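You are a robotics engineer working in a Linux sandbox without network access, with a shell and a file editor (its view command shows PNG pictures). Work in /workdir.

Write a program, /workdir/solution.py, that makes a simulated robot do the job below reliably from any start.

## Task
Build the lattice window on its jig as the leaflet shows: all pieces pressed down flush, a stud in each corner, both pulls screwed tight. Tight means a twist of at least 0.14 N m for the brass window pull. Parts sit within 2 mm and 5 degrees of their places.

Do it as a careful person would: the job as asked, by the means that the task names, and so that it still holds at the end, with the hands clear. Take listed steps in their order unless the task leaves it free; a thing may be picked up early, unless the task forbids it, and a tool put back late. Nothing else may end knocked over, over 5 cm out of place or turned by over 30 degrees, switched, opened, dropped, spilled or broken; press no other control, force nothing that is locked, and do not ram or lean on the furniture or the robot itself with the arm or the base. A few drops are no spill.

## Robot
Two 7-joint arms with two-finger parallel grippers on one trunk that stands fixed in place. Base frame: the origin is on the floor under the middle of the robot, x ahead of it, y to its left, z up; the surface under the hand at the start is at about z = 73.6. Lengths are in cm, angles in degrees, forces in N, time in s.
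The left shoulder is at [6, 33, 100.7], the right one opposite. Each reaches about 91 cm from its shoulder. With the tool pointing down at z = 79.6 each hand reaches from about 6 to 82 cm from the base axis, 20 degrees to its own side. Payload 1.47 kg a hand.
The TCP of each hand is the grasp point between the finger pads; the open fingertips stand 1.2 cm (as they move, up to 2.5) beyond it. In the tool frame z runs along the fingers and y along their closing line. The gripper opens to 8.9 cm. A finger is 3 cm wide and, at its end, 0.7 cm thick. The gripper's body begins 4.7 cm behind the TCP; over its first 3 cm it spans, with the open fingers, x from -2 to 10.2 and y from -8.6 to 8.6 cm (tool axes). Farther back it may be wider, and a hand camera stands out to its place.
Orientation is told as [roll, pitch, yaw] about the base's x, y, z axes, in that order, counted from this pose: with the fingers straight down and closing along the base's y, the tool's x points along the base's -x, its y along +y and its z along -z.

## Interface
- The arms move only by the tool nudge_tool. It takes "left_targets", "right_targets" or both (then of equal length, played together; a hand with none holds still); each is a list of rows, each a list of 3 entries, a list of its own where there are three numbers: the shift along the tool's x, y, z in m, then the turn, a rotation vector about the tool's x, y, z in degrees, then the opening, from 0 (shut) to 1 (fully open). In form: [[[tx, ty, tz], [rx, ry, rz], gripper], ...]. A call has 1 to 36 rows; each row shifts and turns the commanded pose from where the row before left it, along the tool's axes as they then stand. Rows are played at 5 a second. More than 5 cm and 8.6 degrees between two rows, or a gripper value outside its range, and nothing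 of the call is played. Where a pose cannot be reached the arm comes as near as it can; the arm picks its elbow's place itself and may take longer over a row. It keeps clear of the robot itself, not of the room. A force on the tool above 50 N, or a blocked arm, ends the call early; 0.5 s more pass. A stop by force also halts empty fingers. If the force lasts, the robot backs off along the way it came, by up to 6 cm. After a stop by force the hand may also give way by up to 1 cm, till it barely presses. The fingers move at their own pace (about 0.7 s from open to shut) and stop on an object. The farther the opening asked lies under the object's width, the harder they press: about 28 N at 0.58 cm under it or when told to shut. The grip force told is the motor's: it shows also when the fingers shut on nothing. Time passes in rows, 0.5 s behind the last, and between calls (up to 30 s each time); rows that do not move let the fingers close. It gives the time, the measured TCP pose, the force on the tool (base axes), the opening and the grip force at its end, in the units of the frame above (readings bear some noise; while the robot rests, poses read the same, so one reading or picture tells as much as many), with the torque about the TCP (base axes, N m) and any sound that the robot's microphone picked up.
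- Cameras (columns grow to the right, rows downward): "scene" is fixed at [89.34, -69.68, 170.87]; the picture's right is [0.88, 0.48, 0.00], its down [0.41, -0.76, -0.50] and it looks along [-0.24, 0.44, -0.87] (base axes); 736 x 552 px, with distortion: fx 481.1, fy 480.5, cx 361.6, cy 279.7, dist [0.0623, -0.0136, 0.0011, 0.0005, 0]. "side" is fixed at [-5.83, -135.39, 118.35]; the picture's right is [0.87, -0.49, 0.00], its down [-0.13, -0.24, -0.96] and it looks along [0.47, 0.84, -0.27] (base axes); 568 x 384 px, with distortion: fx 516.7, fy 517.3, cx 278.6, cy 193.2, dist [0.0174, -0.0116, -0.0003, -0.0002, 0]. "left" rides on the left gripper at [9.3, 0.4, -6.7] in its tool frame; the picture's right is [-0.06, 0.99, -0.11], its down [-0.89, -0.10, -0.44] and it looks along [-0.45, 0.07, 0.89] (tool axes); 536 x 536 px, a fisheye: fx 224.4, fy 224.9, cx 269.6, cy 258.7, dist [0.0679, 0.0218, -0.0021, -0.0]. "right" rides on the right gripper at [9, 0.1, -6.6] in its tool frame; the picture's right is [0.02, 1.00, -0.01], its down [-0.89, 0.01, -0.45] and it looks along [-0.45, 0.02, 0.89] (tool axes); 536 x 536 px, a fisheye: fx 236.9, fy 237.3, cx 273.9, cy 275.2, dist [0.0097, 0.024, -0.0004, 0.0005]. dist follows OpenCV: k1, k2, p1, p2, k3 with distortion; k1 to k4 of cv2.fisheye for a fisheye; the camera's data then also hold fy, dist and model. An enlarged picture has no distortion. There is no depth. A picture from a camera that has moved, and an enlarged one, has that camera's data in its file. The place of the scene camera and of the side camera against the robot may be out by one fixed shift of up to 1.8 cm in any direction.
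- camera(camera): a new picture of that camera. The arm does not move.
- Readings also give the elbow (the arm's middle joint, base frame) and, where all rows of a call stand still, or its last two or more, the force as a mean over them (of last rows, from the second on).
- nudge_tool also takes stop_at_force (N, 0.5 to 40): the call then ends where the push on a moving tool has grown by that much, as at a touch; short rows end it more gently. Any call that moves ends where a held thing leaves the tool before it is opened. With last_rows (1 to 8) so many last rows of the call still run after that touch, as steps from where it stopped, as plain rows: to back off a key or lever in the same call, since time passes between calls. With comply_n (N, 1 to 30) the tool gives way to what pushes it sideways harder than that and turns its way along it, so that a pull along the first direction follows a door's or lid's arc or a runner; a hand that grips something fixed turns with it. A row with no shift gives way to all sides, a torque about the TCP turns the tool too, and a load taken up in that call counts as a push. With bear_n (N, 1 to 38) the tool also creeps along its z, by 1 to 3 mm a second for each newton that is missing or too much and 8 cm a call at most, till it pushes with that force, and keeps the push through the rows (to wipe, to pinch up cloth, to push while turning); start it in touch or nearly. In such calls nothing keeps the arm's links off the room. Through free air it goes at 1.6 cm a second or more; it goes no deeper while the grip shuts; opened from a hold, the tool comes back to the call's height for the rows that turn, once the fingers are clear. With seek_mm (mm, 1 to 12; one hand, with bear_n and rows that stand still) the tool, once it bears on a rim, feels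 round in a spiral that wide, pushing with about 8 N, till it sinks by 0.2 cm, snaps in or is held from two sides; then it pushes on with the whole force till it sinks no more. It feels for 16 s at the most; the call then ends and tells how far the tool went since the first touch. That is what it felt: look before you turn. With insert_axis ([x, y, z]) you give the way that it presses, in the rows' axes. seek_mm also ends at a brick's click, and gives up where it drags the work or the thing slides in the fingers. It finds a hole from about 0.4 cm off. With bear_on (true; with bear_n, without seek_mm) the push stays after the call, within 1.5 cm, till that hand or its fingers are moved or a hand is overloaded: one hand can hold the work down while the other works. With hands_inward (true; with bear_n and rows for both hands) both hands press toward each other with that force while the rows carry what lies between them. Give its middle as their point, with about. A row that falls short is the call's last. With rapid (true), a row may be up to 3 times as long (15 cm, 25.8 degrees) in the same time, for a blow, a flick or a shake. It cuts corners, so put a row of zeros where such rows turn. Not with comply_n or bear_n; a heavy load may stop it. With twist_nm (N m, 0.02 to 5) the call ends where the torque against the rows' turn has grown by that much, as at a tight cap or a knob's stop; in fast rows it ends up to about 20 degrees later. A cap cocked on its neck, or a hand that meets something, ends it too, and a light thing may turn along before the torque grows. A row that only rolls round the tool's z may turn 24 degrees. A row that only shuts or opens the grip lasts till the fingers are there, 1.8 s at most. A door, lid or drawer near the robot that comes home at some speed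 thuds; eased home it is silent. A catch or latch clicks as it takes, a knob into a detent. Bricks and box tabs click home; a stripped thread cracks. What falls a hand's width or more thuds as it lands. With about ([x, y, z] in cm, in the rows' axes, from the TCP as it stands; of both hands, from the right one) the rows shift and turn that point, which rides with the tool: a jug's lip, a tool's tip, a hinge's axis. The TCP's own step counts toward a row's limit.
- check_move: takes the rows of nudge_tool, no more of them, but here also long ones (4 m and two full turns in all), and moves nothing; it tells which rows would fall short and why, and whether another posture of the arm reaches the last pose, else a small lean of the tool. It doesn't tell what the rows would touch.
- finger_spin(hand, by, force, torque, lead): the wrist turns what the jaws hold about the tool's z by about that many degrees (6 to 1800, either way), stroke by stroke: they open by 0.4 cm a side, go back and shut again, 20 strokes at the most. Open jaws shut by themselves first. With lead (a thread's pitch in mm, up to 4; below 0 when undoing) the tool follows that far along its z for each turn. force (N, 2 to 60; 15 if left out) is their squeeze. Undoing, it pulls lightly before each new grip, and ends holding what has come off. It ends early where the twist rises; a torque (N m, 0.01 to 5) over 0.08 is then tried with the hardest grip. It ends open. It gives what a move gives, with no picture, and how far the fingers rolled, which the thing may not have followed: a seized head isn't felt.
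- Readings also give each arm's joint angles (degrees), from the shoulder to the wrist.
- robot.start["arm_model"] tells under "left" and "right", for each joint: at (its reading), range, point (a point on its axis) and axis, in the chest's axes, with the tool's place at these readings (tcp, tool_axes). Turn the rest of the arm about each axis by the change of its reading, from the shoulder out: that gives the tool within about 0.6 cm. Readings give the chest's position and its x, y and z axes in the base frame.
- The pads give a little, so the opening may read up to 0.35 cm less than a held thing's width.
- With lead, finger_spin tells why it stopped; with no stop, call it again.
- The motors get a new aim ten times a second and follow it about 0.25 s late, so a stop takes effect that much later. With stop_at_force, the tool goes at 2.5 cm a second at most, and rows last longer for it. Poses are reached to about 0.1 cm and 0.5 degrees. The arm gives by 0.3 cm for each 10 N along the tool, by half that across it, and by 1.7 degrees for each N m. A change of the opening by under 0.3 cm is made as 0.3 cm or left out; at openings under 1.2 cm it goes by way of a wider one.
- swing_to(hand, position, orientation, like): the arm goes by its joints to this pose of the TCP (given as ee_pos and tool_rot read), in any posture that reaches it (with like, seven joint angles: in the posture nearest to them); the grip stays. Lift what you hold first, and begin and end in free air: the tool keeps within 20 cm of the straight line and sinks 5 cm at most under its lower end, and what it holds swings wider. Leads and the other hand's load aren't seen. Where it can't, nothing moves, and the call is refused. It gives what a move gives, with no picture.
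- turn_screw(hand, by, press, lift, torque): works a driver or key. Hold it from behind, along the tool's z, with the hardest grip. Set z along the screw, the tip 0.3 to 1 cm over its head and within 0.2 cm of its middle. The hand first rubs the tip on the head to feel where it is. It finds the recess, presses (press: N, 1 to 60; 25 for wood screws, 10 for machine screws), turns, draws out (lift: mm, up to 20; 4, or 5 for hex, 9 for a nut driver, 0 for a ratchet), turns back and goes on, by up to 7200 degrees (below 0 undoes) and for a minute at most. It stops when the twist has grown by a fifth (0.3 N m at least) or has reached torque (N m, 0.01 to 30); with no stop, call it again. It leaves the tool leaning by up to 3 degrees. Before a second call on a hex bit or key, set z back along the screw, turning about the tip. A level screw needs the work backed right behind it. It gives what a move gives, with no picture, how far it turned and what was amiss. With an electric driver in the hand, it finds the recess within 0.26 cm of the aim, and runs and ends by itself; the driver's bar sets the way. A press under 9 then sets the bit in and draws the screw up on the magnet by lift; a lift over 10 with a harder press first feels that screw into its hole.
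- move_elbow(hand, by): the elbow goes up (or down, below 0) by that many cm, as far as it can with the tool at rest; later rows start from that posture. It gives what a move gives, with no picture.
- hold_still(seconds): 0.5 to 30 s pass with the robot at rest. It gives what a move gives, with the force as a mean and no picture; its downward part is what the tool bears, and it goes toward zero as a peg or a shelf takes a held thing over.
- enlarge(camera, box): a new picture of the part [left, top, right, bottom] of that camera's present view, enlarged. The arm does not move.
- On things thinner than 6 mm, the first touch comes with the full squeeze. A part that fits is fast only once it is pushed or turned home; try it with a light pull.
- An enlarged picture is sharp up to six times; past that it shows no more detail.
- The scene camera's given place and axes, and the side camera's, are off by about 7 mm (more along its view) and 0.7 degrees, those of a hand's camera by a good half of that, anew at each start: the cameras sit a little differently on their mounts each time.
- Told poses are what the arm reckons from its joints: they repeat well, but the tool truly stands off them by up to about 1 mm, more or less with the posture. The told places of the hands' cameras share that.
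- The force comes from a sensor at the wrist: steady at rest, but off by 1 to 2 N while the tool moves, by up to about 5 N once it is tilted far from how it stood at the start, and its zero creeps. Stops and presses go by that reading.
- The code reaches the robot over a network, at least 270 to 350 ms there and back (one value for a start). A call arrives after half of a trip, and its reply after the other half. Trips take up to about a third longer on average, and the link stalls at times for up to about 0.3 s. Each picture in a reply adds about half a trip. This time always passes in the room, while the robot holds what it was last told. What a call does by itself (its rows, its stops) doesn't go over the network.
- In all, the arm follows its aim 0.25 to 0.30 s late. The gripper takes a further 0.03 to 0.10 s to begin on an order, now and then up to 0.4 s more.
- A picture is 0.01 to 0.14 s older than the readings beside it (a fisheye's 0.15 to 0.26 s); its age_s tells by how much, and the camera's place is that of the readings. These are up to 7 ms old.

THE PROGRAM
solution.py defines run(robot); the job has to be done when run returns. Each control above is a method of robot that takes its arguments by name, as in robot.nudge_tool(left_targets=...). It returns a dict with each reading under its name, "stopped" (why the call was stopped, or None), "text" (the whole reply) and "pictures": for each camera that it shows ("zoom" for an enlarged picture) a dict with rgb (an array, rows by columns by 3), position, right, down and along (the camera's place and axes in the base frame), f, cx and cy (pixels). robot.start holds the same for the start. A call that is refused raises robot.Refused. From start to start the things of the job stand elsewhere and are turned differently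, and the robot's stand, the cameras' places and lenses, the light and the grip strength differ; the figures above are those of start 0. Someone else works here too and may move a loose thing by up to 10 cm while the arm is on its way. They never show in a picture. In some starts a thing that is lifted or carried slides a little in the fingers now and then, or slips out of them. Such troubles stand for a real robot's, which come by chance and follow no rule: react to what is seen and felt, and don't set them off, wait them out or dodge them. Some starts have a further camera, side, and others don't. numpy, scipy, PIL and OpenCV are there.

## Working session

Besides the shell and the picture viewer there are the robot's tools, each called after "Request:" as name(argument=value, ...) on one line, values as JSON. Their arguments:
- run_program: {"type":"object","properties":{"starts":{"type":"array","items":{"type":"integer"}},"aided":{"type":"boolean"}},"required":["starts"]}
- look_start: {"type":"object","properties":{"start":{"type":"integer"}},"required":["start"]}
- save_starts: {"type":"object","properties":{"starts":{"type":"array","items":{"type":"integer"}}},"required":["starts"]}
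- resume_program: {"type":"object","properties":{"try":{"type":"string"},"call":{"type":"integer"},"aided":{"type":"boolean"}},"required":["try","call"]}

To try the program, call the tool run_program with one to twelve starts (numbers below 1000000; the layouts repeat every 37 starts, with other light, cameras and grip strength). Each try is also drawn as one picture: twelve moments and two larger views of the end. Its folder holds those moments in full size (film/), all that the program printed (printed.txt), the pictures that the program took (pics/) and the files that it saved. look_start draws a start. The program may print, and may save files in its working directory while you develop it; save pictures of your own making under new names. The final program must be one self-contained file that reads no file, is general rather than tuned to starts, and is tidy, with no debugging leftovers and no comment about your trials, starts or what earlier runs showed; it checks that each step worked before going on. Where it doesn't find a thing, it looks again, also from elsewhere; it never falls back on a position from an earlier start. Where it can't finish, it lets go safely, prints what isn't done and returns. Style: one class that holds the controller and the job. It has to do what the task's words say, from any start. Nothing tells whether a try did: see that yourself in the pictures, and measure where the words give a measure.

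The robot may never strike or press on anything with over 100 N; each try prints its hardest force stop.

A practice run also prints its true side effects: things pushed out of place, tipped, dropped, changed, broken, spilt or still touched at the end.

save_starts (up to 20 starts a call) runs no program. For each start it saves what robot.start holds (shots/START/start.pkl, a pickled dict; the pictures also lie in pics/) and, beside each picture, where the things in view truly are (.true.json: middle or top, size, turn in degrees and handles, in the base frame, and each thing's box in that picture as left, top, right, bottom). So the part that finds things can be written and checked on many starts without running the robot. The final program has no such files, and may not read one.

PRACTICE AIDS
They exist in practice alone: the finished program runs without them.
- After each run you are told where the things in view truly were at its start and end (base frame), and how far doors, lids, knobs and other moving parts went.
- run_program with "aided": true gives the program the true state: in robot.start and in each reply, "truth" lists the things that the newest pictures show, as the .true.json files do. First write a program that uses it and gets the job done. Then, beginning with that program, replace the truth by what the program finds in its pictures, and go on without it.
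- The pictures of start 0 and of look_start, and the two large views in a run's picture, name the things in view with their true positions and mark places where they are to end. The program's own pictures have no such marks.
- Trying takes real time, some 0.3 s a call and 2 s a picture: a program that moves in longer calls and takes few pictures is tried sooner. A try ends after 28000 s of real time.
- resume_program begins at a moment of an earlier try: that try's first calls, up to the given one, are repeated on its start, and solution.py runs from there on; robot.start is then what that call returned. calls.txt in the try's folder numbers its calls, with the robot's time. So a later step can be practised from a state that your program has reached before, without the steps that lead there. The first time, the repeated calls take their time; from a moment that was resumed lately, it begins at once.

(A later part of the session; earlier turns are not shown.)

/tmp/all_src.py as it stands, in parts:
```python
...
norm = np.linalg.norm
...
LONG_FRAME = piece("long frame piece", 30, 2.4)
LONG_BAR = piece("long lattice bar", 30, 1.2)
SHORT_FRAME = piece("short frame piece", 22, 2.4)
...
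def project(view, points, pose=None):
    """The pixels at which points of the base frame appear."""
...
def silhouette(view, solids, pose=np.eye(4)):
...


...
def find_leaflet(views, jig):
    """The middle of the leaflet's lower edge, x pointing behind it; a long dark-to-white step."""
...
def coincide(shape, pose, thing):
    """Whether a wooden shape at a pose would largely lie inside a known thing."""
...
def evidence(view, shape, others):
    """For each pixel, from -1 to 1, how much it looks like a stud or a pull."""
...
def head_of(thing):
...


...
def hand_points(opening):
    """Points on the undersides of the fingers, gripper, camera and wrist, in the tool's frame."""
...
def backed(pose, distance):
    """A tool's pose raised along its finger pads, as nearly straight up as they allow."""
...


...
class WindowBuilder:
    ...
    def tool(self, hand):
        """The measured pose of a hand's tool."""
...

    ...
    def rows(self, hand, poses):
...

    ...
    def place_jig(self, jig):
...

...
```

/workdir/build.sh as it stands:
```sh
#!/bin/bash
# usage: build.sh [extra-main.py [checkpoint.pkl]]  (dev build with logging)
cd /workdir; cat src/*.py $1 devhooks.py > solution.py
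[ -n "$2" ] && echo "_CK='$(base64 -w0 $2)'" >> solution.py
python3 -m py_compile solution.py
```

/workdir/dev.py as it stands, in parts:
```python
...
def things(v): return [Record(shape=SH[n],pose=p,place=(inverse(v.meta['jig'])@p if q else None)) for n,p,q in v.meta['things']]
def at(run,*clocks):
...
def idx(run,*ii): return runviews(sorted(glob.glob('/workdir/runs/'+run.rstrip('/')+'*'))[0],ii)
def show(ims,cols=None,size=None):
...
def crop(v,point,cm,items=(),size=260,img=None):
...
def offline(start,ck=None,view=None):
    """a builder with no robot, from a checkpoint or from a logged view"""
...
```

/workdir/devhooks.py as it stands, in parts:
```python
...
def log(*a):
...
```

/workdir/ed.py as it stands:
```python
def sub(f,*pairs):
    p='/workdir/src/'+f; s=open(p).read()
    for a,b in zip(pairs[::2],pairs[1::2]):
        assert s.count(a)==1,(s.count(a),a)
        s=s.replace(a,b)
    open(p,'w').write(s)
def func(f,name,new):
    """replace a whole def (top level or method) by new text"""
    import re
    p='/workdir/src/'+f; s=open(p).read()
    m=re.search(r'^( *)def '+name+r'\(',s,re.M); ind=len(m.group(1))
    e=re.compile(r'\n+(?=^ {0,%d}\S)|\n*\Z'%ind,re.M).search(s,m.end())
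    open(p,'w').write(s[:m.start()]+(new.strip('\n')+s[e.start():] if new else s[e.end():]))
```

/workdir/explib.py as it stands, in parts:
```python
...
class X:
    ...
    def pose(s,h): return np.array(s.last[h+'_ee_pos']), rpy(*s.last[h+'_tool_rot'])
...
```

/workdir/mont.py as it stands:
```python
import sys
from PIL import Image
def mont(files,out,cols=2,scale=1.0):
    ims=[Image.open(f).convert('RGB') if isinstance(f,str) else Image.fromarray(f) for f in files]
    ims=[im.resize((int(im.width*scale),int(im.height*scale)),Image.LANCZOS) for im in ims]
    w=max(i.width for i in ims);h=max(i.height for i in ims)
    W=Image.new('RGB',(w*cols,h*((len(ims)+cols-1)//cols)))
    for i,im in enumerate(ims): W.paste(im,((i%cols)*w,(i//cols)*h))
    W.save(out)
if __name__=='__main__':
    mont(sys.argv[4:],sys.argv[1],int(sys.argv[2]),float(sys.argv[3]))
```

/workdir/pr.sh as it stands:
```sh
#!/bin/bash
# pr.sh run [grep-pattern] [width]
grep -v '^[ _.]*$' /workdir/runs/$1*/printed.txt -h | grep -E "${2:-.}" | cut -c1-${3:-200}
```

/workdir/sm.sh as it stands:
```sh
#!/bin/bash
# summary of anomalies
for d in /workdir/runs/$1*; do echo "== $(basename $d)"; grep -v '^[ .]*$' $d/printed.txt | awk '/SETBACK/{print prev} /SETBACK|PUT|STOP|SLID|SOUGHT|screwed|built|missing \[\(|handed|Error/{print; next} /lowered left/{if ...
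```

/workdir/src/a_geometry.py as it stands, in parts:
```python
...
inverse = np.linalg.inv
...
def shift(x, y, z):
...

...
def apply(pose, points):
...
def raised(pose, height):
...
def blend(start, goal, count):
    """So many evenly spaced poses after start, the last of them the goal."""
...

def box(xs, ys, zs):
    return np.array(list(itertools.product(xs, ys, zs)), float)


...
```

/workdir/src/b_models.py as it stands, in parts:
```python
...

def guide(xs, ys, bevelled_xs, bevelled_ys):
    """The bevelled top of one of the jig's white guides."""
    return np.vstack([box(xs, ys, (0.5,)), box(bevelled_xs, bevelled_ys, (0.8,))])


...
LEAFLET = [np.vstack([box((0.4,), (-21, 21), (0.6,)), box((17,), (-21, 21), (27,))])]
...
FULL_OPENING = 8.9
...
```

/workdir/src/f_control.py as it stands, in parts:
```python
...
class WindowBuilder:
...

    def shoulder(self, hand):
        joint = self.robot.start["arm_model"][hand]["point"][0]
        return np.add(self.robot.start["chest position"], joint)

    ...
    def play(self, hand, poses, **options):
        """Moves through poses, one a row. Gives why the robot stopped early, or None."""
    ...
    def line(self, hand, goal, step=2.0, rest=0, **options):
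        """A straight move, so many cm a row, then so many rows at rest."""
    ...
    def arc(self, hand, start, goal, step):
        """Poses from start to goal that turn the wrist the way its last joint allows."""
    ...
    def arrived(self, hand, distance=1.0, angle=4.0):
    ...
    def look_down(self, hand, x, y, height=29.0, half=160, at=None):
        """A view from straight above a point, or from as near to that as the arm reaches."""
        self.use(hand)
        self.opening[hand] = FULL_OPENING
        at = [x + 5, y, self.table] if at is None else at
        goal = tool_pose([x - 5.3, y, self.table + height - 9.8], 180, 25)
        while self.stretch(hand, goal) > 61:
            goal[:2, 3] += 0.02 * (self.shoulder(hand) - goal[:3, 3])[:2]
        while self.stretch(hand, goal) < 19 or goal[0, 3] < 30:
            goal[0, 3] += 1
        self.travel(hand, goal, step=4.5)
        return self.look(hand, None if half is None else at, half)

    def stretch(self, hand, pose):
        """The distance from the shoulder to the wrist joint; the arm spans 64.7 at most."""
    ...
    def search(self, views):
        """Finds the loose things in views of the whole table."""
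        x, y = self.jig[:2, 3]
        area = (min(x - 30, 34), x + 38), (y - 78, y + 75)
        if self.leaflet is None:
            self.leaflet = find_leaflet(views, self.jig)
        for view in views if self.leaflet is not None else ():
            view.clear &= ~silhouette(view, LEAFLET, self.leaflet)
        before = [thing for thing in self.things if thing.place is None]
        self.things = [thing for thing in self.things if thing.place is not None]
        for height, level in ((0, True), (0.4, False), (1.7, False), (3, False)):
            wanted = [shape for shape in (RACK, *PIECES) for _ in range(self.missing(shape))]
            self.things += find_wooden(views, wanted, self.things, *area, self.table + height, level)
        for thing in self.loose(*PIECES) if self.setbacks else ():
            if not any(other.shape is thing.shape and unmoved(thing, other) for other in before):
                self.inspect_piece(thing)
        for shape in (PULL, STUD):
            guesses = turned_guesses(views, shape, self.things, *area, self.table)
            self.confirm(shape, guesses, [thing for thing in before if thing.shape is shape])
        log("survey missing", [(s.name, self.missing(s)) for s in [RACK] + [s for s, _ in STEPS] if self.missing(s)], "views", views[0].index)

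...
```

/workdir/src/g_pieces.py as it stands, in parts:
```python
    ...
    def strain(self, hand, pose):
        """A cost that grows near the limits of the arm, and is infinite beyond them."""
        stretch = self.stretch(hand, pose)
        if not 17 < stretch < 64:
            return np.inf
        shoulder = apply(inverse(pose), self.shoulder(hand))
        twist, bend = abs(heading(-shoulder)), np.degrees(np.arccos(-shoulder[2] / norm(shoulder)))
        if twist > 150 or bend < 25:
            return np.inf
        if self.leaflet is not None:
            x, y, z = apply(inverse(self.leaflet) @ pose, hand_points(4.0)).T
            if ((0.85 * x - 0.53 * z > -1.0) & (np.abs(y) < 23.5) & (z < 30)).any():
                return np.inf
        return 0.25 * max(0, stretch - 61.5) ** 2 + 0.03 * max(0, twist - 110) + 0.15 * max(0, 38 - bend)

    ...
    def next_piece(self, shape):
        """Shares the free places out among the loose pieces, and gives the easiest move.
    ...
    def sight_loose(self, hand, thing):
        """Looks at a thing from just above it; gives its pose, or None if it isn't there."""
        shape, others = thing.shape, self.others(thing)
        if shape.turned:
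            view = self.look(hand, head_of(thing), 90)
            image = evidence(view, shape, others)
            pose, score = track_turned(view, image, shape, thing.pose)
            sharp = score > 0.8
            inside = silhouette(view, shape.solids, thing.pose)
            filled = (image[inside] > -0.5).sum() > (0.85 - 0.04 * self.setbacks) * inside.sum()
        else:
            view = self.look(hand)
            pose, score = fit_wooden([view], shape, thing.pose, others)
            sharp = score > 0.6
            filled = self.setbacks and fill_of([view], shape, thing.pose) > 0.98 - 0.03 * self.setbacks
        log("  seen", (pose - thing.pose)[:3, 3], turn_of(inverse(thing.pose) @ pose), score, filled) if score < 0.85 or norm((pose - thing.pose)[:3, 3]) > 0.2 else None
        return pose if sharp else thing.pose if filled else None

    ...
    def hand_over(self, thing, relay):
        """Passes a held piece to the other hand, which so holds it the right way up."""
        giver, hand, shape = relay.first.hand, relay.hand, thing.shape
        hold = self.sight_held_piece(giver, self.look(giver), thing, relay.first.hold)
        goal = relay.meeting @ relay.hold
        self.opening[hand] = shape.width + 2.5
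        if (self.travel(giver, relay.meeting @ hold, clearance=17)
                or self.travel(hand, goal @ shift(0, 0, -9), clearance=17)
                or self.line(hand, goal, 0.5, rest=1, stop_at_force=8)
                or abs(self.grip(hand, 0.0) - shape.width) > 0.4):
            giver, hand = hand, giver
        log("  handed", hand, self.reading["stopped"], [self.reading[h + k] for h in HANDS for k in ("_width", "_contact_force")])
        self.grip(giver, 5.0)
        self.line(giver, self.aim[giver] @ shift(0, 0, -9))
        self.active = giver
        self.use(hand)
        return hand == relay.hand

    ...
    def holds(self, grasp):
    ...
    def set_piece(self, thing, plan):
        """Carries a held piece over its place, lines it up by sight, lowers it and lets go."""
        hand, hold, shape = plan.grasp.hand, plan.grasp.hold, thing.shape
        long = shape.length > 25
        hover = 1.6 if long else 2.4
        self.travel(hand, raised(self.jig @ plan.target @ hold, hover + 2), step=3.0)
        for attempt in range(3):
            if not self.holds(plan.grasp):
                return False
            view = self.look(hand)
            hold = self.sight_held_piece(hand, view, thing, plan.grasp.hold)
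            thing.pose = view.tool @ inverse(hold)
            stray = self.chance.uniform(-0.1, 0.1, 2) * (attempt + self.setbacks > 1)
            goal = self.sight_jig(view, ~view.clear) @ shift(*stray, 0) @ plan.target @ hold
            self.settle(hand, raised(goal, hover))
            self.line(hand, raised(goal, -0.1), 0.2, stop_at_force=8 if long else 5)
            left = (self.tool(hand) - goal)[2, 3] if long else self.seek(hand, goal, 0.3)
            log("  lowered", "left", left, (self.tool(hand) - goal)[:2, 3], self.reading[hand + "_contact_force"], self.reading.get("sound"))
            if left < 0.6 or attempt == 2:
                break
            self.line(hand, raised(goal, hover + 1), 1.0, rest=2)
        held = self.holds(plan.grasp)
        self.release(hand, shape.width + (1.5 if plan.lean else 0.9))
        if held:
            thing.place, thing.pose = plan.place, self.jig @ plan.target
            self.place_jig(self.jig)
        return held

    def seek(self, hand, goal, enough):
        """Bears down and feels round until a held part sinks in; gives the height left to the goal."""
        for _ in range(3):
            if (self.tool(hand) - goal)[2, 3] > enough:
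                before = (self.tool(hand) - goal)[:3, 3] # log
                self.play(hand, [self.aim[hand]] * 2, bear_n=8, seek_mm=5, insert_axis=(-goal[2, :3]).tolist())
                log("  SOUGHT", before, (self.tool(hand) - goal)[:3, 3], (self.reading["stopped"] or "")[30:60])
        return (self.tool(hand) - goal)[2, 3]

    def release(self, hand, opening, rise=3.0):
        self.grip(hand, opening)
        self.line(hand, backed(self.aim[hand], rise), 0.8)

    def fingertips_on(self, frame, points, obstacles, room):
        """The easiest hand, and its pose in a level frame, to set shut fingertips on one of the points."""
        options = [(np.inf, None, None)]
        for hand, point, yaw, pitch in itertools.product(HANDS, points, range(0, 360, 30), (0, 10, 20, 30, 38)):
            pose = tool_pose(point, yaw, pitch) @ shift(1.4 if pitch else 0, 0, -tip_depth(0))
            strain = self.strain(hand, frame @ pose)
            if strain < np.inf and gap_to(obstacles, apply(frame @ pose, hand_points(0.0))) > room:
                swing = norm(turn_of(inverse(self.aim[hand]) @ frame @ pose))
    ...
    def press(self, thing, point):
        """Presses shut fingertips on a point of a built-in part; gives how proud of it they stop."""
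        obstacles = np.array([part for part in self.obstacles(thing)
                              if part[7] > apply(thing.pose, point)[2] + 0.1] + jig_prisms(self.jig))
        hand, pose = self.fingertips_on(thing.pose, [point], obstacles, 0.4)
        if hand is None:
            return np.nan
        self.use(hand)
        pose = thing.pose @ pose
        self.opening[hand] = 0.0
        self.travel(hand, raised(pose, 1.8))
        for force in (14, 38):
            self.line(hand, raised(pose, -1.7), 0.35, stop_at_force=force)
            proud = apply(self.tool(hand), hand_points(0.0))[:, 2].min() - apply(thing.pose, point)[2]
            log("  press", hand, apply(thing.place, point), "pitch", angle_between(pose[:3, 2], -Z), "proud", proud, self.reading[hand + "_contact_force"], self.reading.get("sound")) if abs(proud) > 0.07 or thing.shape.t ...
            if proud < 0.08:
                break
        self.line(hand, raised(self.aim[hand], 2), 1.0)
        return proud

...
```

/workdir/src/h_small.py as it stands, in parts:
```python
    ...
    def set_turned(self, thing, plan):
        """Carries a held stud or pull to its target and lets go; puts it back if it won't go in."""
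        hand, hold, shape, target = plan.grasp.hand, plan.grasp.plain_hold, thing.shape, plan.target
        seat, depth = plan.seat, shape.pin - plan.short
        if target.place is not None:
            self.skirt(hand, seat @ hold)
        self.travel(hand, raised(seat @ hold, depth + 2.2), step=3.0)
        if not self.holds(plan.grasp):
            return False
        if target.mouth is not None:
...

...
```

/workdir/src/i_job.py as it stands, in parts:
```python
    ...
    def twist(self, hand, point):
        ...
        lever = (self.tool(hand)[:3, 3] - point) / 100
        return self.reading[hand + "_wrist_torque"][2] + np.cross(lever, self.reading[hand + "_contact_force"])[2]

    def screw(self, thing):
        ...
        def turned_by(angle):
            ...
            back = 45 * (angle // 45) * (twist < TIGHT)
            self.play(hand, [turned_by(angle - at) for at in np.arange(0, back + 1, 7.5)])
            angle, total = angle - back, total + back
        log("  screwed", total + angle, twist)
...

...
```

View /workdir/m1.png

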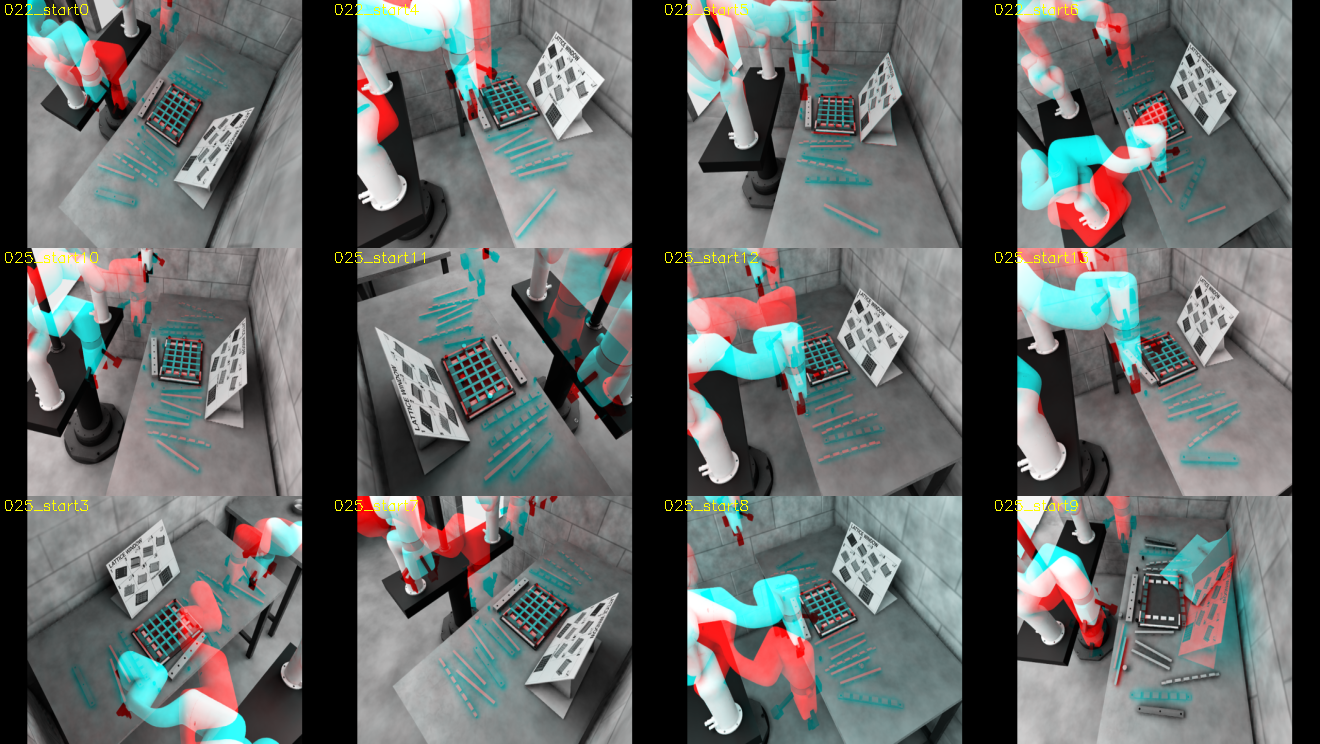

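```bash
cd /workdir && for s in 3 7 8 10 11 12 13; do ./sm.sh 025_start$s 105 24; done; grep -h SOUND runs/025*/printed.txt | cut -d']' -f2 | sort | uniq -c | sort -rn | head
```

```text
== 025_start3
[670]   SOUGHT [0.07 0.03 0.51] [ 0.09 -0.08 -0.09] 
[727]   SOUGHT [0.07 0.01 1.01] [ 0.17  0.03 -0.02] it sank and bears again, or is
[787]   SOUGHT [-0.01  0.01  0.74] [-0.15 -0.08 -0.02]  it sank and bears again, or i
[857]   SOUGHT [0.03 0.01 0.78] [ 0.06 -0.1  -0.06] 
[860]   STOP the pose is out of reach [68.12 -6.8   6.65] [-0.01  0.87  0.7 ]
[910]   SOUGHT [ 0.03 -0.01  0.75] [-0.05 -0.07 -0.03]  it sank and bears again, or i
[1085]   SOUGHT [0.01 0.02 0.64] [-0.06 -0.03 -0.33]  it sank and bears again, or i
[1352]   screwed 1079.7 0.36
[1554]   screwed 1072.9 0.44
The window is built.
== 025_start7
[521]   SOUGHT [0.06 0.03 0.75] [-0.13  0.08 -0.09] 
[566]   SLID [-0.22 -0.01 -0.33] [ 0.03  4.53 -0.08] 1.0
[579]   SOUGHT [-0.05  0.05  0.74] [-0.11  0.03  0.03] it sank and bears again, or is
[626]   SOUGHT [-0.02  0.02  0.7 ] [-0.16  0.1  -0.12] it sank and bears again, or is
[682]   SOUGHT [-0.03  0.03  0.66] [-0.11 -0.02  0.09]  it sank and bears again, or i
[724]   SOUGHT [-0.08  0.02  0.9 ] [-0.15 -0.02  0.31]  it sank and bears again, or i
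[742]   SOUGHT [-0.15 -0.02  0.31] [-0.09 -0.04 -0.01] 
[745]   STOP the pose is out of reach [70.54  5.92  6.61] [0.49 0.39 1.13]
[788]   SOUGHT [-0.02  0.02  0.93] [-0.1  -0.03  0.19]  it sank and bears again, or i
[1269]   screwed 1089.3 0.39
[1502]   screwed 1097.4 0.3
The window is built.
== 025_start8
[589]   SOUGHT [0.02 0.06 0.74] [ 0.02 -0.   -0.08] it sank and bears again, or is
[790]   SOUGHT [0.06 0.01 0.78] [-0.02 -0.04 -0.01] 
[794]   STOP the pose is out of reach [74.89 -8.82  6.72] [0.61 0.54 0.97]
[1113]   seen [-0.05  0.    0.  ] [0. 0. 0.] 0.75 False
[1113] SETBACK 1 
[1367]   screwed 1081.6 0.4
[1413]   SOUGHT [-0.   -0.04  0.56] [-0.04 -0.01  0.48] it sank and bears again, or is
[1540]   STOP the pose is out of reach [74.52 11.5   6.52] [ 0.04 -1.09 -0.05]
[1627]   screwed 1105.42 0.3
The window is built.
== 025_start10
[202] survey missing [('stud', 1)] views 7
[649]   SOUGHT [-0.05  0.08  0.76] [ 0.1   0.04 -0.07] 
[700]   SOUGHT [0.04 0.05 0.58] [-0.01  0.11 -0.11] it sank and bears again, or is
[754]   SOUGHT [0.03 0.01 0.86] [-0.05 -0.03  0.18]  it sank and bears again, or i
[848]   SOUGHT [0.04 0.02 0.76] [-0.03 -0.08 -0.03]  it sank and bears again, or i
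[1184]   STOP the pose is out of reach [79.6  -4.13  7.03] [-0.37  0.19 -1.53]
[1184]   press left [  9.8  -13.8    3.25] pitch 38.0 proud -0.23 [1.0, -0.4, 14.1] None
[1185]   STOP the pose is out of reach [79.27 -3.95  7.38] [ 0.33 -0.18  1.65]
[1373]   screwed 1081.1 0.27
[1582]   screwed 1060.5 0.26
The window is built.
== 025_start11
[627]   STOP stopped in row 9 (left hand): the held thing left the tool; the commanded pose is now the  [
[623]   closed  1.2 [-0.06 -0.06 -0.06]
[627] SETBACK 1 stopped in row 9 (left hand): the held thing left the tool; the commanded pose i
[756]   SOUGHT [0.02 0.02 1.46] [-0.03 -0.06  0.02]  it sank and bears again, or i
[791]   STOP stopped in row 7 (right hand): the held thing left the tool; the commanded pose is now the [
[787]   closed  1.2 [-0.03 -0.08 -0.02]
[791] SETBACK 1 stopped in row 7 (right hand): the held thing left the tool; the commanded pose 
[939]   handed left None [1.81, [0.9, 1.1, -2.1], 1.2, [0.9, 0.4, 0.6]]
[959]   SOUGHT [-0.   -0.03  0.87] [-0.16  0.03  0.17] it sank and bears again, or is
[1011]   handed left None [1.2, [1.6, 0.3, -2.0], 1.2, [1.0, 0.3, 0.7]]
[1460]   screwed 1083.7 0.4
[1495]   STOP stopped in row 6 (left hand): the held thing left the tool; the commanded pose is now the  
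[1493]   closed  2.6 [ 0.05  0.03 -0.04]
[1495] SETBACK 1 stopped in row 6 (left hand): the held thing left the tool; the commanded pose i
[1738]   screwed 1079.2 0.34
The window is built.
== 025_start12
[231]   seen [0. 0. 0.] [-0. -0.  0.] 0.0 0
[231] SETBACK 1 
[356]   SLID [-0.03  0.08 -0.04] [-0.18  0.16 -0.06] 1.0
[603]   SOUGHT [ 0.04 -0.01  0.69] [-0.07 -0.03 -0.09] it sank and bears again, or is
[686]   SOUGHT [0.03 0.03 0.7 ] [ 0.01  0.01 -0.04] it sank and bears again, or is
[730]   SOUGHT [0.02 0.01 0.75] [-0.01  0.02 -0.03] it sank and bears again, or is
[795]   SOUGHT [0.03 0.07 0.83] [ 0.09 -0.02 -0.19] 
[799]   STOP the pose is out of reach [68.6   1.68  6.66] [-0.18  0.84  0.94]
[844]   SOUGHT [-0.    0.02  0.78] [-0.1  -0.01 -0.01]  it sank and bears again, or i
[1094]   SOUGHT [ 0.03 -0.04  0.7 ] [-0.13  0.01  0.36] it sank and bears again, or is
[1266]   screwed 1078.6 0.3
[1372]   SOUGHT [ 0.01 -0.06  0.7 ] [0.33 0.3  0.28] it sank and bears again, or is
[1512]   STOP the pose is out of reach [66.67 -5.82  6.61] [-0.44 -0.91 -0.14]
[1637]   screwed 1414.36 0.26
The window is built.
== 025_start13
[453]   SLID [-1.48 -0.09 -0.35] [ 0.31 -2.51 -1.45] 0.92
[478]   press left [  4.6 -11.5   1.8] pitch 38.0 proud 0.63 [0.1, 0.3, 1.5] None
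[481]   STOP the pose is out of reach [ 74.82 -11.69   6.44] [-0.32  0.03 -2.38]
[481]   press left [  4.6 -11.5   1.8] pitch 38.0 proud 0.62 [-8.7, 5.1, 25.1] None
[482]   STOP the pose is out of reach [ 74.7  -11.65   6.46] [ 0.12 -0.04  1.98]
[495]   press left [  4.6 -11.5   1.8] pitch 38.0 proud 0.62 [-0.4, -0.1, 1.5] None
[498]   STOP the pose is out of reach [ 74.68 -11.69   6.43] [-0.18  0.03 -2.37]
[498]   press left [  4.6 -11.5   1.8] pitch 38.0 proud 0.61 [-7.0, 3.5, 24.0] None
[499]   STOP the pose is out of reach [ 74.46 -11.72   6.46] [0.22 0.03 1.97]
[498]   press left [  4.6 -11.5   1.8] pitch 38.0 proud 0.61 [-7.0, 3.5, 24.0] None
[499] SETBACK 1 
[646]   SOUGHT [0.05 0.   0.66] [-0.04  0.09 -0.01] it sank and bears again, or is
[710]   SOUGHT [0.03 0.04 0.42] [ 0.    0.04 -0.08] 
[717]   STOP the pose is out of reach [ 78.71 -14.66   7.01] [-0.21  0.8   0.59]
[764]   SOUGHT [0.04 0.02 0.75] [ 0.06 -0.02  0.03] it sank and bears again, or is
[830]   SOUGHT [0.06 0.03 1.52] [ 0.09  0.07 -0.16] 
[952]   STOP stopped in row 11 (right hand): the held thing left the tool; the commanded pose is now th [
[946]   closed  1.2 [ 0.06 -0.05 -0.08]
[952] SETBACK 1 stopped in row 11 (right hand): the held thing left the tool; the commanded pose
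[1036]   handed left None [1.81, [-1.0, -1.4, 1.3], 1.2, [-0.5, 0.5, 1.3]]
[1050]   SLID [ 0.75 -0.   -0.91] [ 0.01  5.61 -0.03] 0.53
[1302]   seen [0. 0. 0.] [0. 0. 0.] 0.8 False
[1302] SETBACK 1 
[1366]   seen [-0.02  0.    0.  ] [0. 0. 0.] 0.8 False
```

```bash
cd /workdir && grep -h -A1 -E "SOUGHT.*\] *$" runs/025*/printed.txt | grep lowered | cut -c1-100; echo;  grep -h -A1 -E "SOUGHT.*sank" runs/025*/printed.txt | grep lowered | cut -c1-100 | head -6; ./pr.sh 025_start13 . 140 | awk '{t=substr($1,2)+0} (t>430 && t<478) || (t>1040 && t<1075) || (t>1285 && t<1560)' | grep -v "survey missing \[\]"; cat > t7.py <<'E'
from dev import *
ims=[];ev=[]
for v in at('025_start13',1302,1366)+at('025_start8',1113):
    T=things(v); t=min([t for t in T if t.shape.turned and t.place is None],key=lambda t:norm(head_of(t)-v.tool[:3,3]))
    e=evidence(v,t.shape,[o for o in T if o is not t])
    ims.append(crop(v,head_of(t),3,[(t.shape.solids,t.pose)],250)); ev.append(crop(v,head_of(t),3,[],250,img=np.dstack([(e+1)*127]*3)))
for v in at('025_start13',453,1050): ev.insert(0,0) if 0 else None; ims.append(cv2.resize(v.rgb.astype(np.uint8),(250,250),interpolation=cv2.INTER_AREA))
show(ims+ev,5)
E
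python3 t7.py
```

```text
[649]   lowered left -0.07 [0.1  0.04] [4.3, 0.4, 7.8] None
[795]   lowered left -0.19 [ 0.09 -0.02] [-6.9, 4.3, 10.5] None
[710]   lowered left -0.08 [0.   0.04] [-7.9, 7.0, 8.5] None
[830]   lowered left -0.16 [0.09 0.07] [-10.8, -5.8, 10.0] None
[670]   lowered left -0.09 [ 0.09 -0.08] [-2.6, 5.6, 9.5] None
[857]   lowered left -0.06 [ 0.06 -0.1 ] [0.1, 7.5, 7.5] None
[521]   lowered left -0.09 [-0.13  0.08] [-0.4, -2.5, 7.2] None
[742]   lowered left -0.01 [-0.09 -0.04] [9.3, 6.8, 6.4] None
[790]   lowered left -0.01 [-0.02 -0.04] [14.0, 9.0, 5.0] None

[700]   lowered left -0.11 [-0.01  0.11] [0.4, -0.5, 1.6] None
[754]   lowered left 0.18 [-0.05 -0.03] [0.7, -0.2, 1.2] None
[848]   lowered left -0.03 [-0.03 -0.08] [0.3, -1.0, 0.5] None
[756]   lowered left 0.02 [-0.03 -0.06] [-0.2, 0.0, 0.1] None
[959]   lowered left 0.17 [-0.16  0.03] [1.9, -0.9, 0.3] None
[603]   lowered left -0.09 [-0.07 -0.03] [-0.5, 0.3, 0.5] None
[444]   closed  1.2 [0.01 0.06 0.03]
[453]   in hand [-0.02 -0.   -0.  ] [ 0.    0.   -0.09] 0.15
[453]   SLID [-1.48 -0.09 -0.35] [ 0.31 -2.51 -1.45] 0.92
[453]   jig seen [0.03 0.05 0.01] [-0.04 -0.03  0.03] 0.83
[462]   lowered left 0.53 [0.08 0.04] [-0.5, 0.5, 0.7] None
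[471]   press left [ 4.6 11.5  1.8] pitch 10.0 proud -0.09 [0.0, 0.0, 0.3] None
[1050]   in hand [ 0. -0.  0.] [-0. -0.  0.] 0.33
[1050]   SLID [ 0.75 -0.   -0.91] [ 0.01  5.61 -0.03] 0.53
[1050]   jig seen [-0.    0.09  0.01] [ 0.   -0.01 -0.01] 0.71
[1065]   lowered left 0.1 [0.04 0.02] [-0.9, 0.1, 2.9] None
[1286] move pull 0.04 from [51.71 -0.08 76.94] [0. 0. 1.] to [ 70.54 -14.57  75.3 ] [0. 0. 1.] 0 4.2
[1286] take pull right (210, 0, 0, 0.75, 0.5) 4.2
[1302]   seen [0. 0. 0.] [0. 0. 0.] 0.8 False
[1302] SETBACK 1 
[1350] inspect pull [51.7  -0.1   3.89] [0. 0. 1.] 0.83 views 133
[1350] move pull 0.04 from [51.7  -0.1  76.94] [0. 0. 1.] to [ 70.33 -14.65  75.25] [0. 0. 1.] 0 4.2
[1350] take pull right (210, 0, 0, 0.75, 0.5) 4.2
[1366]   seen [-0.02  0.    0.  ] [0. 0. 0.] 0.8 False
[1366] SETBACK 2 
[1414] inspect pull [51.69 -0.09  3.9 ] [0. 0. 1.] 0.83 views 148
[1414] move pull 0.48 from [51.69 -0.09 76.95] [0. 0. 1.] to [68.04 12.86 75.25] [0. 0. 1.] 0 4.2
[1414] take pull left (135, 0, 0, 0.75, 0.5) 4.2
[1423]   seen [0.  0.1 0. ] [0. 0. 0.] 0.84 True
[1430]   seen [-0.05 -0.05  0.  ] [0. 0. 0.] 0.75 False
[1430] SETBACK 3 
[1480] inspect pull [51.81  0.01  3.9 ] [0. 0. 1.] 0.83 views 163
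[1480] move pull 0.37 from [51.81  0.01 76.95] [0. 0. 1.] to [ 70.54 -14.57  75.3 ] [0. 0. 1.] 0 4.2
[1480] take pull right (210, 0, 0, 0.75, 0.5) 4.2
[1493]   seen [ 0.02 -0.01  0.  ] [0. 0. 0.] 0.8 True
[1497]   closed  2.52 [-0.05 -0.07 -0.04]
[1505]   in hand [-0.19  0.01  0.1 ] [-0.16  1.96  0.  ] 0.65
[1505]   hole [-0.02 -0.03  0.  ] 1.0 view 168
[1514]   lowered [-0.03 -0.03  0.57] of 0.8 [0.4, 0.0, -0.6]
[1522]   SOUGHT [-0.03 -0.03  0.57] [-0.14 -0.17  0.29]  it sank and bears again, or i
[1526] screw right 0.0 180
```

View /workdir/m1.png

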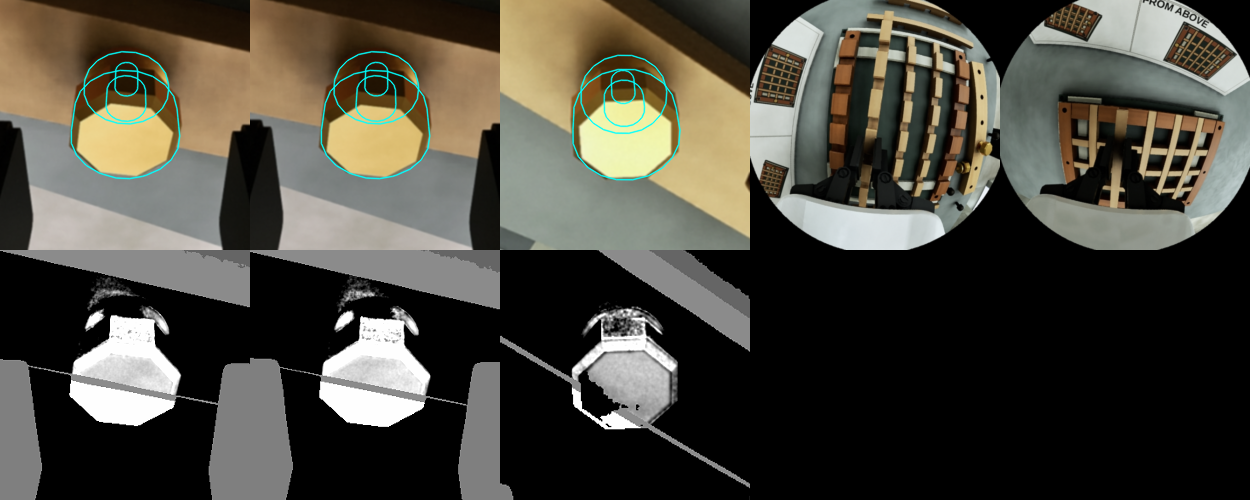

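```bash
cd /workdir && grep -h -E "plan long|plan short|lowered left" runs/025*/printed.txt runs/022*/printed.txt | awk '/plan long/{l=1;lean=$NF} /plan short/{l=0} /lowered/&&l{printf "%s(%s) ",$4,lean}'; cat > e.py <<'E'
from ed import *
func('f_control.py','travel','''
    def headroom(self, pose, points):
        """How far points of a tool stay from the leaflet and from the table's far edge, up to 3 cm."""
        if self.leaflet is None:
            return np.full(2, 3.0)
        points = apply(pose, points)
        x, y, z = apply(inverse(self.leaflet), points).T
        gaps = np.maximum(0.53 * z - 0.85 * x, np.maximum(np.abs(y) - 22.5, z - 29))
        return np.minimum([gaps.min(), self.jig[0, 3] + 36 - points[:, 0].max()], 3)

    def travel(self, hand, goal, clearance=9.0, step=3.5, load=()):
        """Rises over the table, draws back as far as the leaflet demands, crosses over and sinks."""
        ends = self.aim[hand], goal
        over = [raised(pose, max(0, self.table + clearance - pose[2, 3])) for pose in ends]
        points = np.vstack([hand_points(FULL_OPENING), *load])
        enough = np.minimum(*[self.headroom(pose, points) for pose in over]) - 0.3
        for limit in max(pose[0, 3] for pose in ends) - np.arange(0, 25, 3):
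            back = [shift(min(0, max(limit, 42) - pose[0, 3]), 0, 0) @ pose for pose in over]
            crossing = (spaced(over[0], back[0], step) + self.arc(hand, *back, step)
                        + spaced(back[1], over[1], step))
            if all((self.headroom(pose, points) > enough).all() for pose in crossing):
                break
        log("  DETOUR", limit - max(pose[0, 3] for pose in ends), enough, np.min([self.headroom(pose, points) for pose in crossing], 0)) if limit < max(pose[0, 3] for pose in ends) else None
        path = spaced(ends[0], over[0], 2) + crossing + spaced(over[1], goal, 2)
        return self.play(hand, path + [goal] * 2) or self.realign(hand)

    def realign(self, hand):
        """In free air, moves the tool back onto its aim if stops have let the two drift apart."""
        if self.arrived(hand, 0.25):
            return None
        log("  realign", (self.tool(hand) - self.aim[hand])[:3, 3])
        goal, self.aim[hand] = self.aim[hand], self.tool(hand)
        return self.play(hand, [goal] * 3)
''')
sub('a_geometry.py','''def box(xs, ys, zs):''','''def spaced(start, goal, step):
    """Poses after start up to the goal, a step apart at the most; none if the two coincide."""
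    return blend(start, goal, int(np.ceil(norm((goal - start)[:3, 3]) / step - 1e-6)))


def box(xs, ys, zs):''')
sub('f_control.py','''        while self.stretch(hand, goal) > 61:
            goal[:2, 3] += 0.02 * (self.shoulder(hand) - goal[:3, 3])[:2]
''','''        for _ in range(50):
            if self.stretch(hand, goal) > 61 or self.headroom(goal, hand_points(FULL_OPENING)).min() < 2.5:
                goal[:2, 3] += 0.02 * (self.shoulder(hand) - goal[:3, 3])[:2]
''','''        if self.leaflet is None:
            self.leaflet = find_leaflet(views, self.jig)
        for view in views if self.leaflet is not None else ():
            view.clear &= ~silhouette(view, LEAFLET, self.leaflet)
''','''        leaflet = find_leaflet(views, self.jig)
        if leaflet is not None:
            self.leaflet = leaflet
            for view in views:
                view.clear &= ~silhouette(view, LEAFLET, leaflet)
''')
sub('g_pieces.py','''        if twist > 150 or bend < 25:
            return np.inf
        if self.leaflet is not None:
            x, y, z = apply(inverse(self.leaflet) @ pose, hand_points(4.0)).T
            if ((0.85 * x - 0.53 * z > -1.0) & (np.abs(y) < 23.5) & (z < 30)).any():
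                return np.inf
''','''        if twist > 150 or bend < 25 or self.headroom(pose, hand_points(4.0))[0] < 1:
            return np.inf
''',
'''            sharp = score > 0.8
''','''            sharp = score > (0.55 if norm(pose - thing.pose) < 0.2 else 0.8)
''',
'''        if (self.travel(giver, relay.meeting @ hold, clearance=17)
''','''        if (self.travel(giver, relay.meeting @ hold, clearance=17, load=corners_of(shape, inverse(hold)))
''',
'''        self.travel(hand, raised(self.jig @ plan.target @ hold, hover + 2), step=3.0)
''','''        over = raised(self.jig @ plan.target @ hold, hover + 2)
        if self.travel(hand, over, step=3.0, load=corners_of(shape, inverse(hold))):
            return False
''',
'''            if left < 0.6 or attempt == 2:''','''            if left < (0.42 if long else 0.6) or attempt == 2:''',
'''        for force in (14, 38):
            self.line(hand, raised(pose, -1.7), 0.35, stop_at_force=force)
''','''        for force in (12, 25):
            self.line(hand, raised(pose, -0.5 - force / 7), 0.35, stop_at_force=force)
''')
func('g_pieces.py','seek','''
    def seek(self, hand, goal, enough):
        """Bears down and feels round until a held part sinks in; gives the height left to the goal."""
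        idle, down = self.force(hand), (-goal[2, :3]).tolist()
        for _ in range(3):
            if (self.tool(hand) - goal)[2, 3] > enough:
                before = (self.tool(hand) - goal)[:3, 3] # log
                if not self.play(hand, [self.aim[hand]] * 2, bear_n=8, seek_mm=5, insert_axis=down):
                    self.relax(hand, idle)
                log("  SOUGHT", before, (self.tool(hand) - goal)[:3, 3], (self.reading["stopped"] or "")[30:40], self.force(hand) - idle)
        return (self.tool(hand) - goal)[2, 3]

    def relax(self, hand, idle):
        """Gives way until the hand hardly pushes on anything."""
        for _ in range(5):
            push = self.force(hand) - idle
            if norm(push) > 2.5:
                self.play(hand, [shift(*push / max(norm(push) / 0.7, 18)) @ self.aim[hand]] * 2)
                self.aim[hand] = self.tool(hand)
''')
sub('f_control.py','''    def shoulder(self, hand):''','''    def force(self, hand):
        return np.array(self.reading[hand + "_contact_force"])

    def shoulder(self, hand):''')
sub('i_job.py','''np.cross(lever, self.reading[hand + "_contact_force"])[2]''','''np.cross(lever, self.force(hand))[2]''',
'''            self.play(hand, [turned_by(angle - at) for at in np.arange(0, back + 1, 7.5)])
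''','''            self.play(hand, [turned_by(angle - min(at, back)) for at in np.arange(0, back + 8, 7.5)])
            self.realign(hand)
''')
sub('h_small.py','''        self.travel(hand, raised(seat @ hold, depth + 2.2), step=3.0)
        if not self.holds(plan.grasp):
''','''        if self.travel(hand, raised(seat @ hold, depth + 2.2), step=3.0) or not self.holds(plan.grasp):
''')
sub('b_models.py','''def guide(xs''','''def corners_of(shape, pose):
    return apply(pose, np.vstack(shape.solids))


def guide(xs''')
import re,glob
for f in glob.glob('src/[d-i]*.py'):
    s=open(f).read()
    s=re.sub(r'apply\(([\w.]+|inverse\(self.jig\) @ thing.pose), np.vstack\(([\w.]+)\.solids\)\)',r'corners_of(\2, \1)',s)
    open(f,'w').write(s)
E
python3 e.py; grep -n "vstack(.*solids" src/*.py; ./build.sh
```

```text
0.03(0) 0.16(7) -0.03(0) 0.17(0) 0.27(0) 0.03(0) 0.5(0) 0.16(0) 0.23(0) 0.49(0) 0.08(7) 0.01(0) 0.57(0) 0.23(0) 0.18(0) 0.48(0) 0.1(13) 0.56(0) 0.3(0) 0.53(0) 0.44(0) 0.02(0) 0.02(7) 0.65(0) 0.09(0) 0.1(0) 0.52(0) 0.21(0) 0.01(13) 0.57(0) 0.51(0) 0.64(0) 0.4(0) 0.23(0) 0.07(25) -0.0(0) 0.14(0) 0.43(7) 0.01(0) 0.73(7) 0.79(7) 0.82(7) -0.01(0) 0.19(0) 0.26(0) -0.06(0) 0.05(0) 0.09(0) 0.08(7) 0.03(0) 0.06(0) 0.21(0) 0.22(0) 0.24(7) 0.59(0) 0.65(0) 0.09(0) 0.03(0) 0.02(0) 0.02(0) -0.06(0) 0.5(0) 0.63(0) 0.69(0) 0.13(0) 0.02(0) 0.03(0) 0.13(0) 0.1(0) 0.06(0) 0.04(7) src/b_models.py:39:    return apply(pose, np.vstack(shape.solids))
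src/d_finding.py:275:    vertices = np.vstack(shape.solids)
```

```bash
cd /workdir && cat > e.py <<'E'
from ed import *
sub('g_pieces.py','''left < (0.42 if long else 0.6) or''','''left < 0.6 or''')
E
python3 e.py; cat > t7.py <<'E'
from dev import *
v=at('025_start9',230)[0]
b=offline(9,view=v)
def play(hand,poses,**k):
    P=np.array([p[:3,3] for p in poses]); R=b.rows(hand,poses)
    print(len(poses),P[0],P[len(P)//2],P[-1],'max step',max(norm(r[0]) for r in R),max(norm(r[1]) for r in R)); b.aim[hand]=poses[-1]; return "x"
b.play=play
for shape in (LONG_FRAME,LONG_BAR,LONG_BAR,LONG_BAR,SHORT_FRAME,SHORT_FRAME):
    t,p=b.next_piece(shape); h=p.grasp.hand; hold=p.grasp.hold
    b.aim[h]=backed(t.pose@hold,5); b.reading=dict(b.reading); b.reading[h+"_joint angles"]=[0]*7
    b.travel(h,raised(b.jig@p.target@hold,3.6),step=3.0,load=corners_of(shape,inverse(hold)))
    t.place=p.place; b.place_jig(b.jig)
E
python3 t7.py; for r in runs/025*; do grep -h leaflet $r/printed.txt | tr '\n' ' '; grep -h "calibrated right" $r/printed.txt | cut -c1-50; done; ./build.sh
```

```text
  DETOUR -15.0 [2.7 2.7] [3. 3.]
28 [ 67.24 -55.73  83.84] [ 59.73 -24.57  83.84] [ 74.73 -10.41  82.8 ] max step 0.030000000000000072 5.455403898583181
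16 [64.05 11.2  83.84] [61.74 -0.53 83.84] [60.59 -6.39 82.68] max step 0.01494028854823263 7.608449472452837
19 [65.2  16.86 83.84] [65.18  3.24 83.84] [65.17 -5.83 82.9 ] max step 0.015126554072195464 6.692856249984657
  DETOUR -18.0 [-0.72  2.09] [0.08 3.  ]
26 [ 81.24 -47.64  83.84] [ 63.24 -28.1   83.84] [ 69.93 -11.35  83.03] max step 0.030000000000000214 6.008094416211625
14 [62.43 32.93 83.84] [65.75 13.65 83.84] [67.17  5.39 82.98] max step 0.027947277592329484 0.8824166248563587
  DETOUR -3.0 [2.7 2.7] [2.72 3.  ]
19 [ 71.88 -61.49  83.84] [ 68.09 -39.05  83.84] [ 67.49 -22.21  83.2 ] max step 0.03000000000000006 0.04680066498769099
[98] leaflet 0.4 86.25 -4.28 0.0 [39] calibrated right [68.65  8.87 74.89] 4.72 [-0
[98] leaflet 0.4 75.92 1.05 6.0 [40] calibrated right [60.46 -1.83 74.42] 2.81 [-0
[99] leaflet 0.4 85.51 -1.71 8.25 [39] calibrated right [66.4   6.98 75.15] 0.29 [ 0
[101] leaflet 0.4 88.57 5.23 -4.5 [40] calibrated right [69.31 -0.83 74.3 ] 5.13 [ 0
[103] leaflet 0.4 87.0 -12.13 3.75 [41] calibrated right [65.98 -1.23 75.94] -3.94 [-
[100] leaflet 0.4 86.29 -4.04 6.75 [41] calibrated right [69.61  6.32 75.54] 1.82 [ 0
[98] leaflet 0.39 94.46 -1.26 6.75 [38] calibrated right [74.16 -3.71 74.52] -1.81 [0
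[98] leaflet 0.39 81.62 -16.52 -12.0 [38] calibrated right [65.25 -8.47 76.13] 1.56 [0.
```

```bash
cd /workdir && cat > t7.py <<'E'
from dev import *
ims=[]
for s in (9,10,11,12,3,8):
    L=idx('025_start%d'%s,20)[0].meta['leaflet']
    vs=idx('025_start%d'%s,*range(7,17))
    for side in (21,-21):
        p=apply(L,[3,side,3]); v=min(vs,key=lambda v:norm(project(v,p)-np.array(v.clear.shape)/2))
        ims.append(crop(v,p,14,[(LEAFLET,L)],190))
show(ims,6)
E
python3 t7.py
```

```text
(no output)
```

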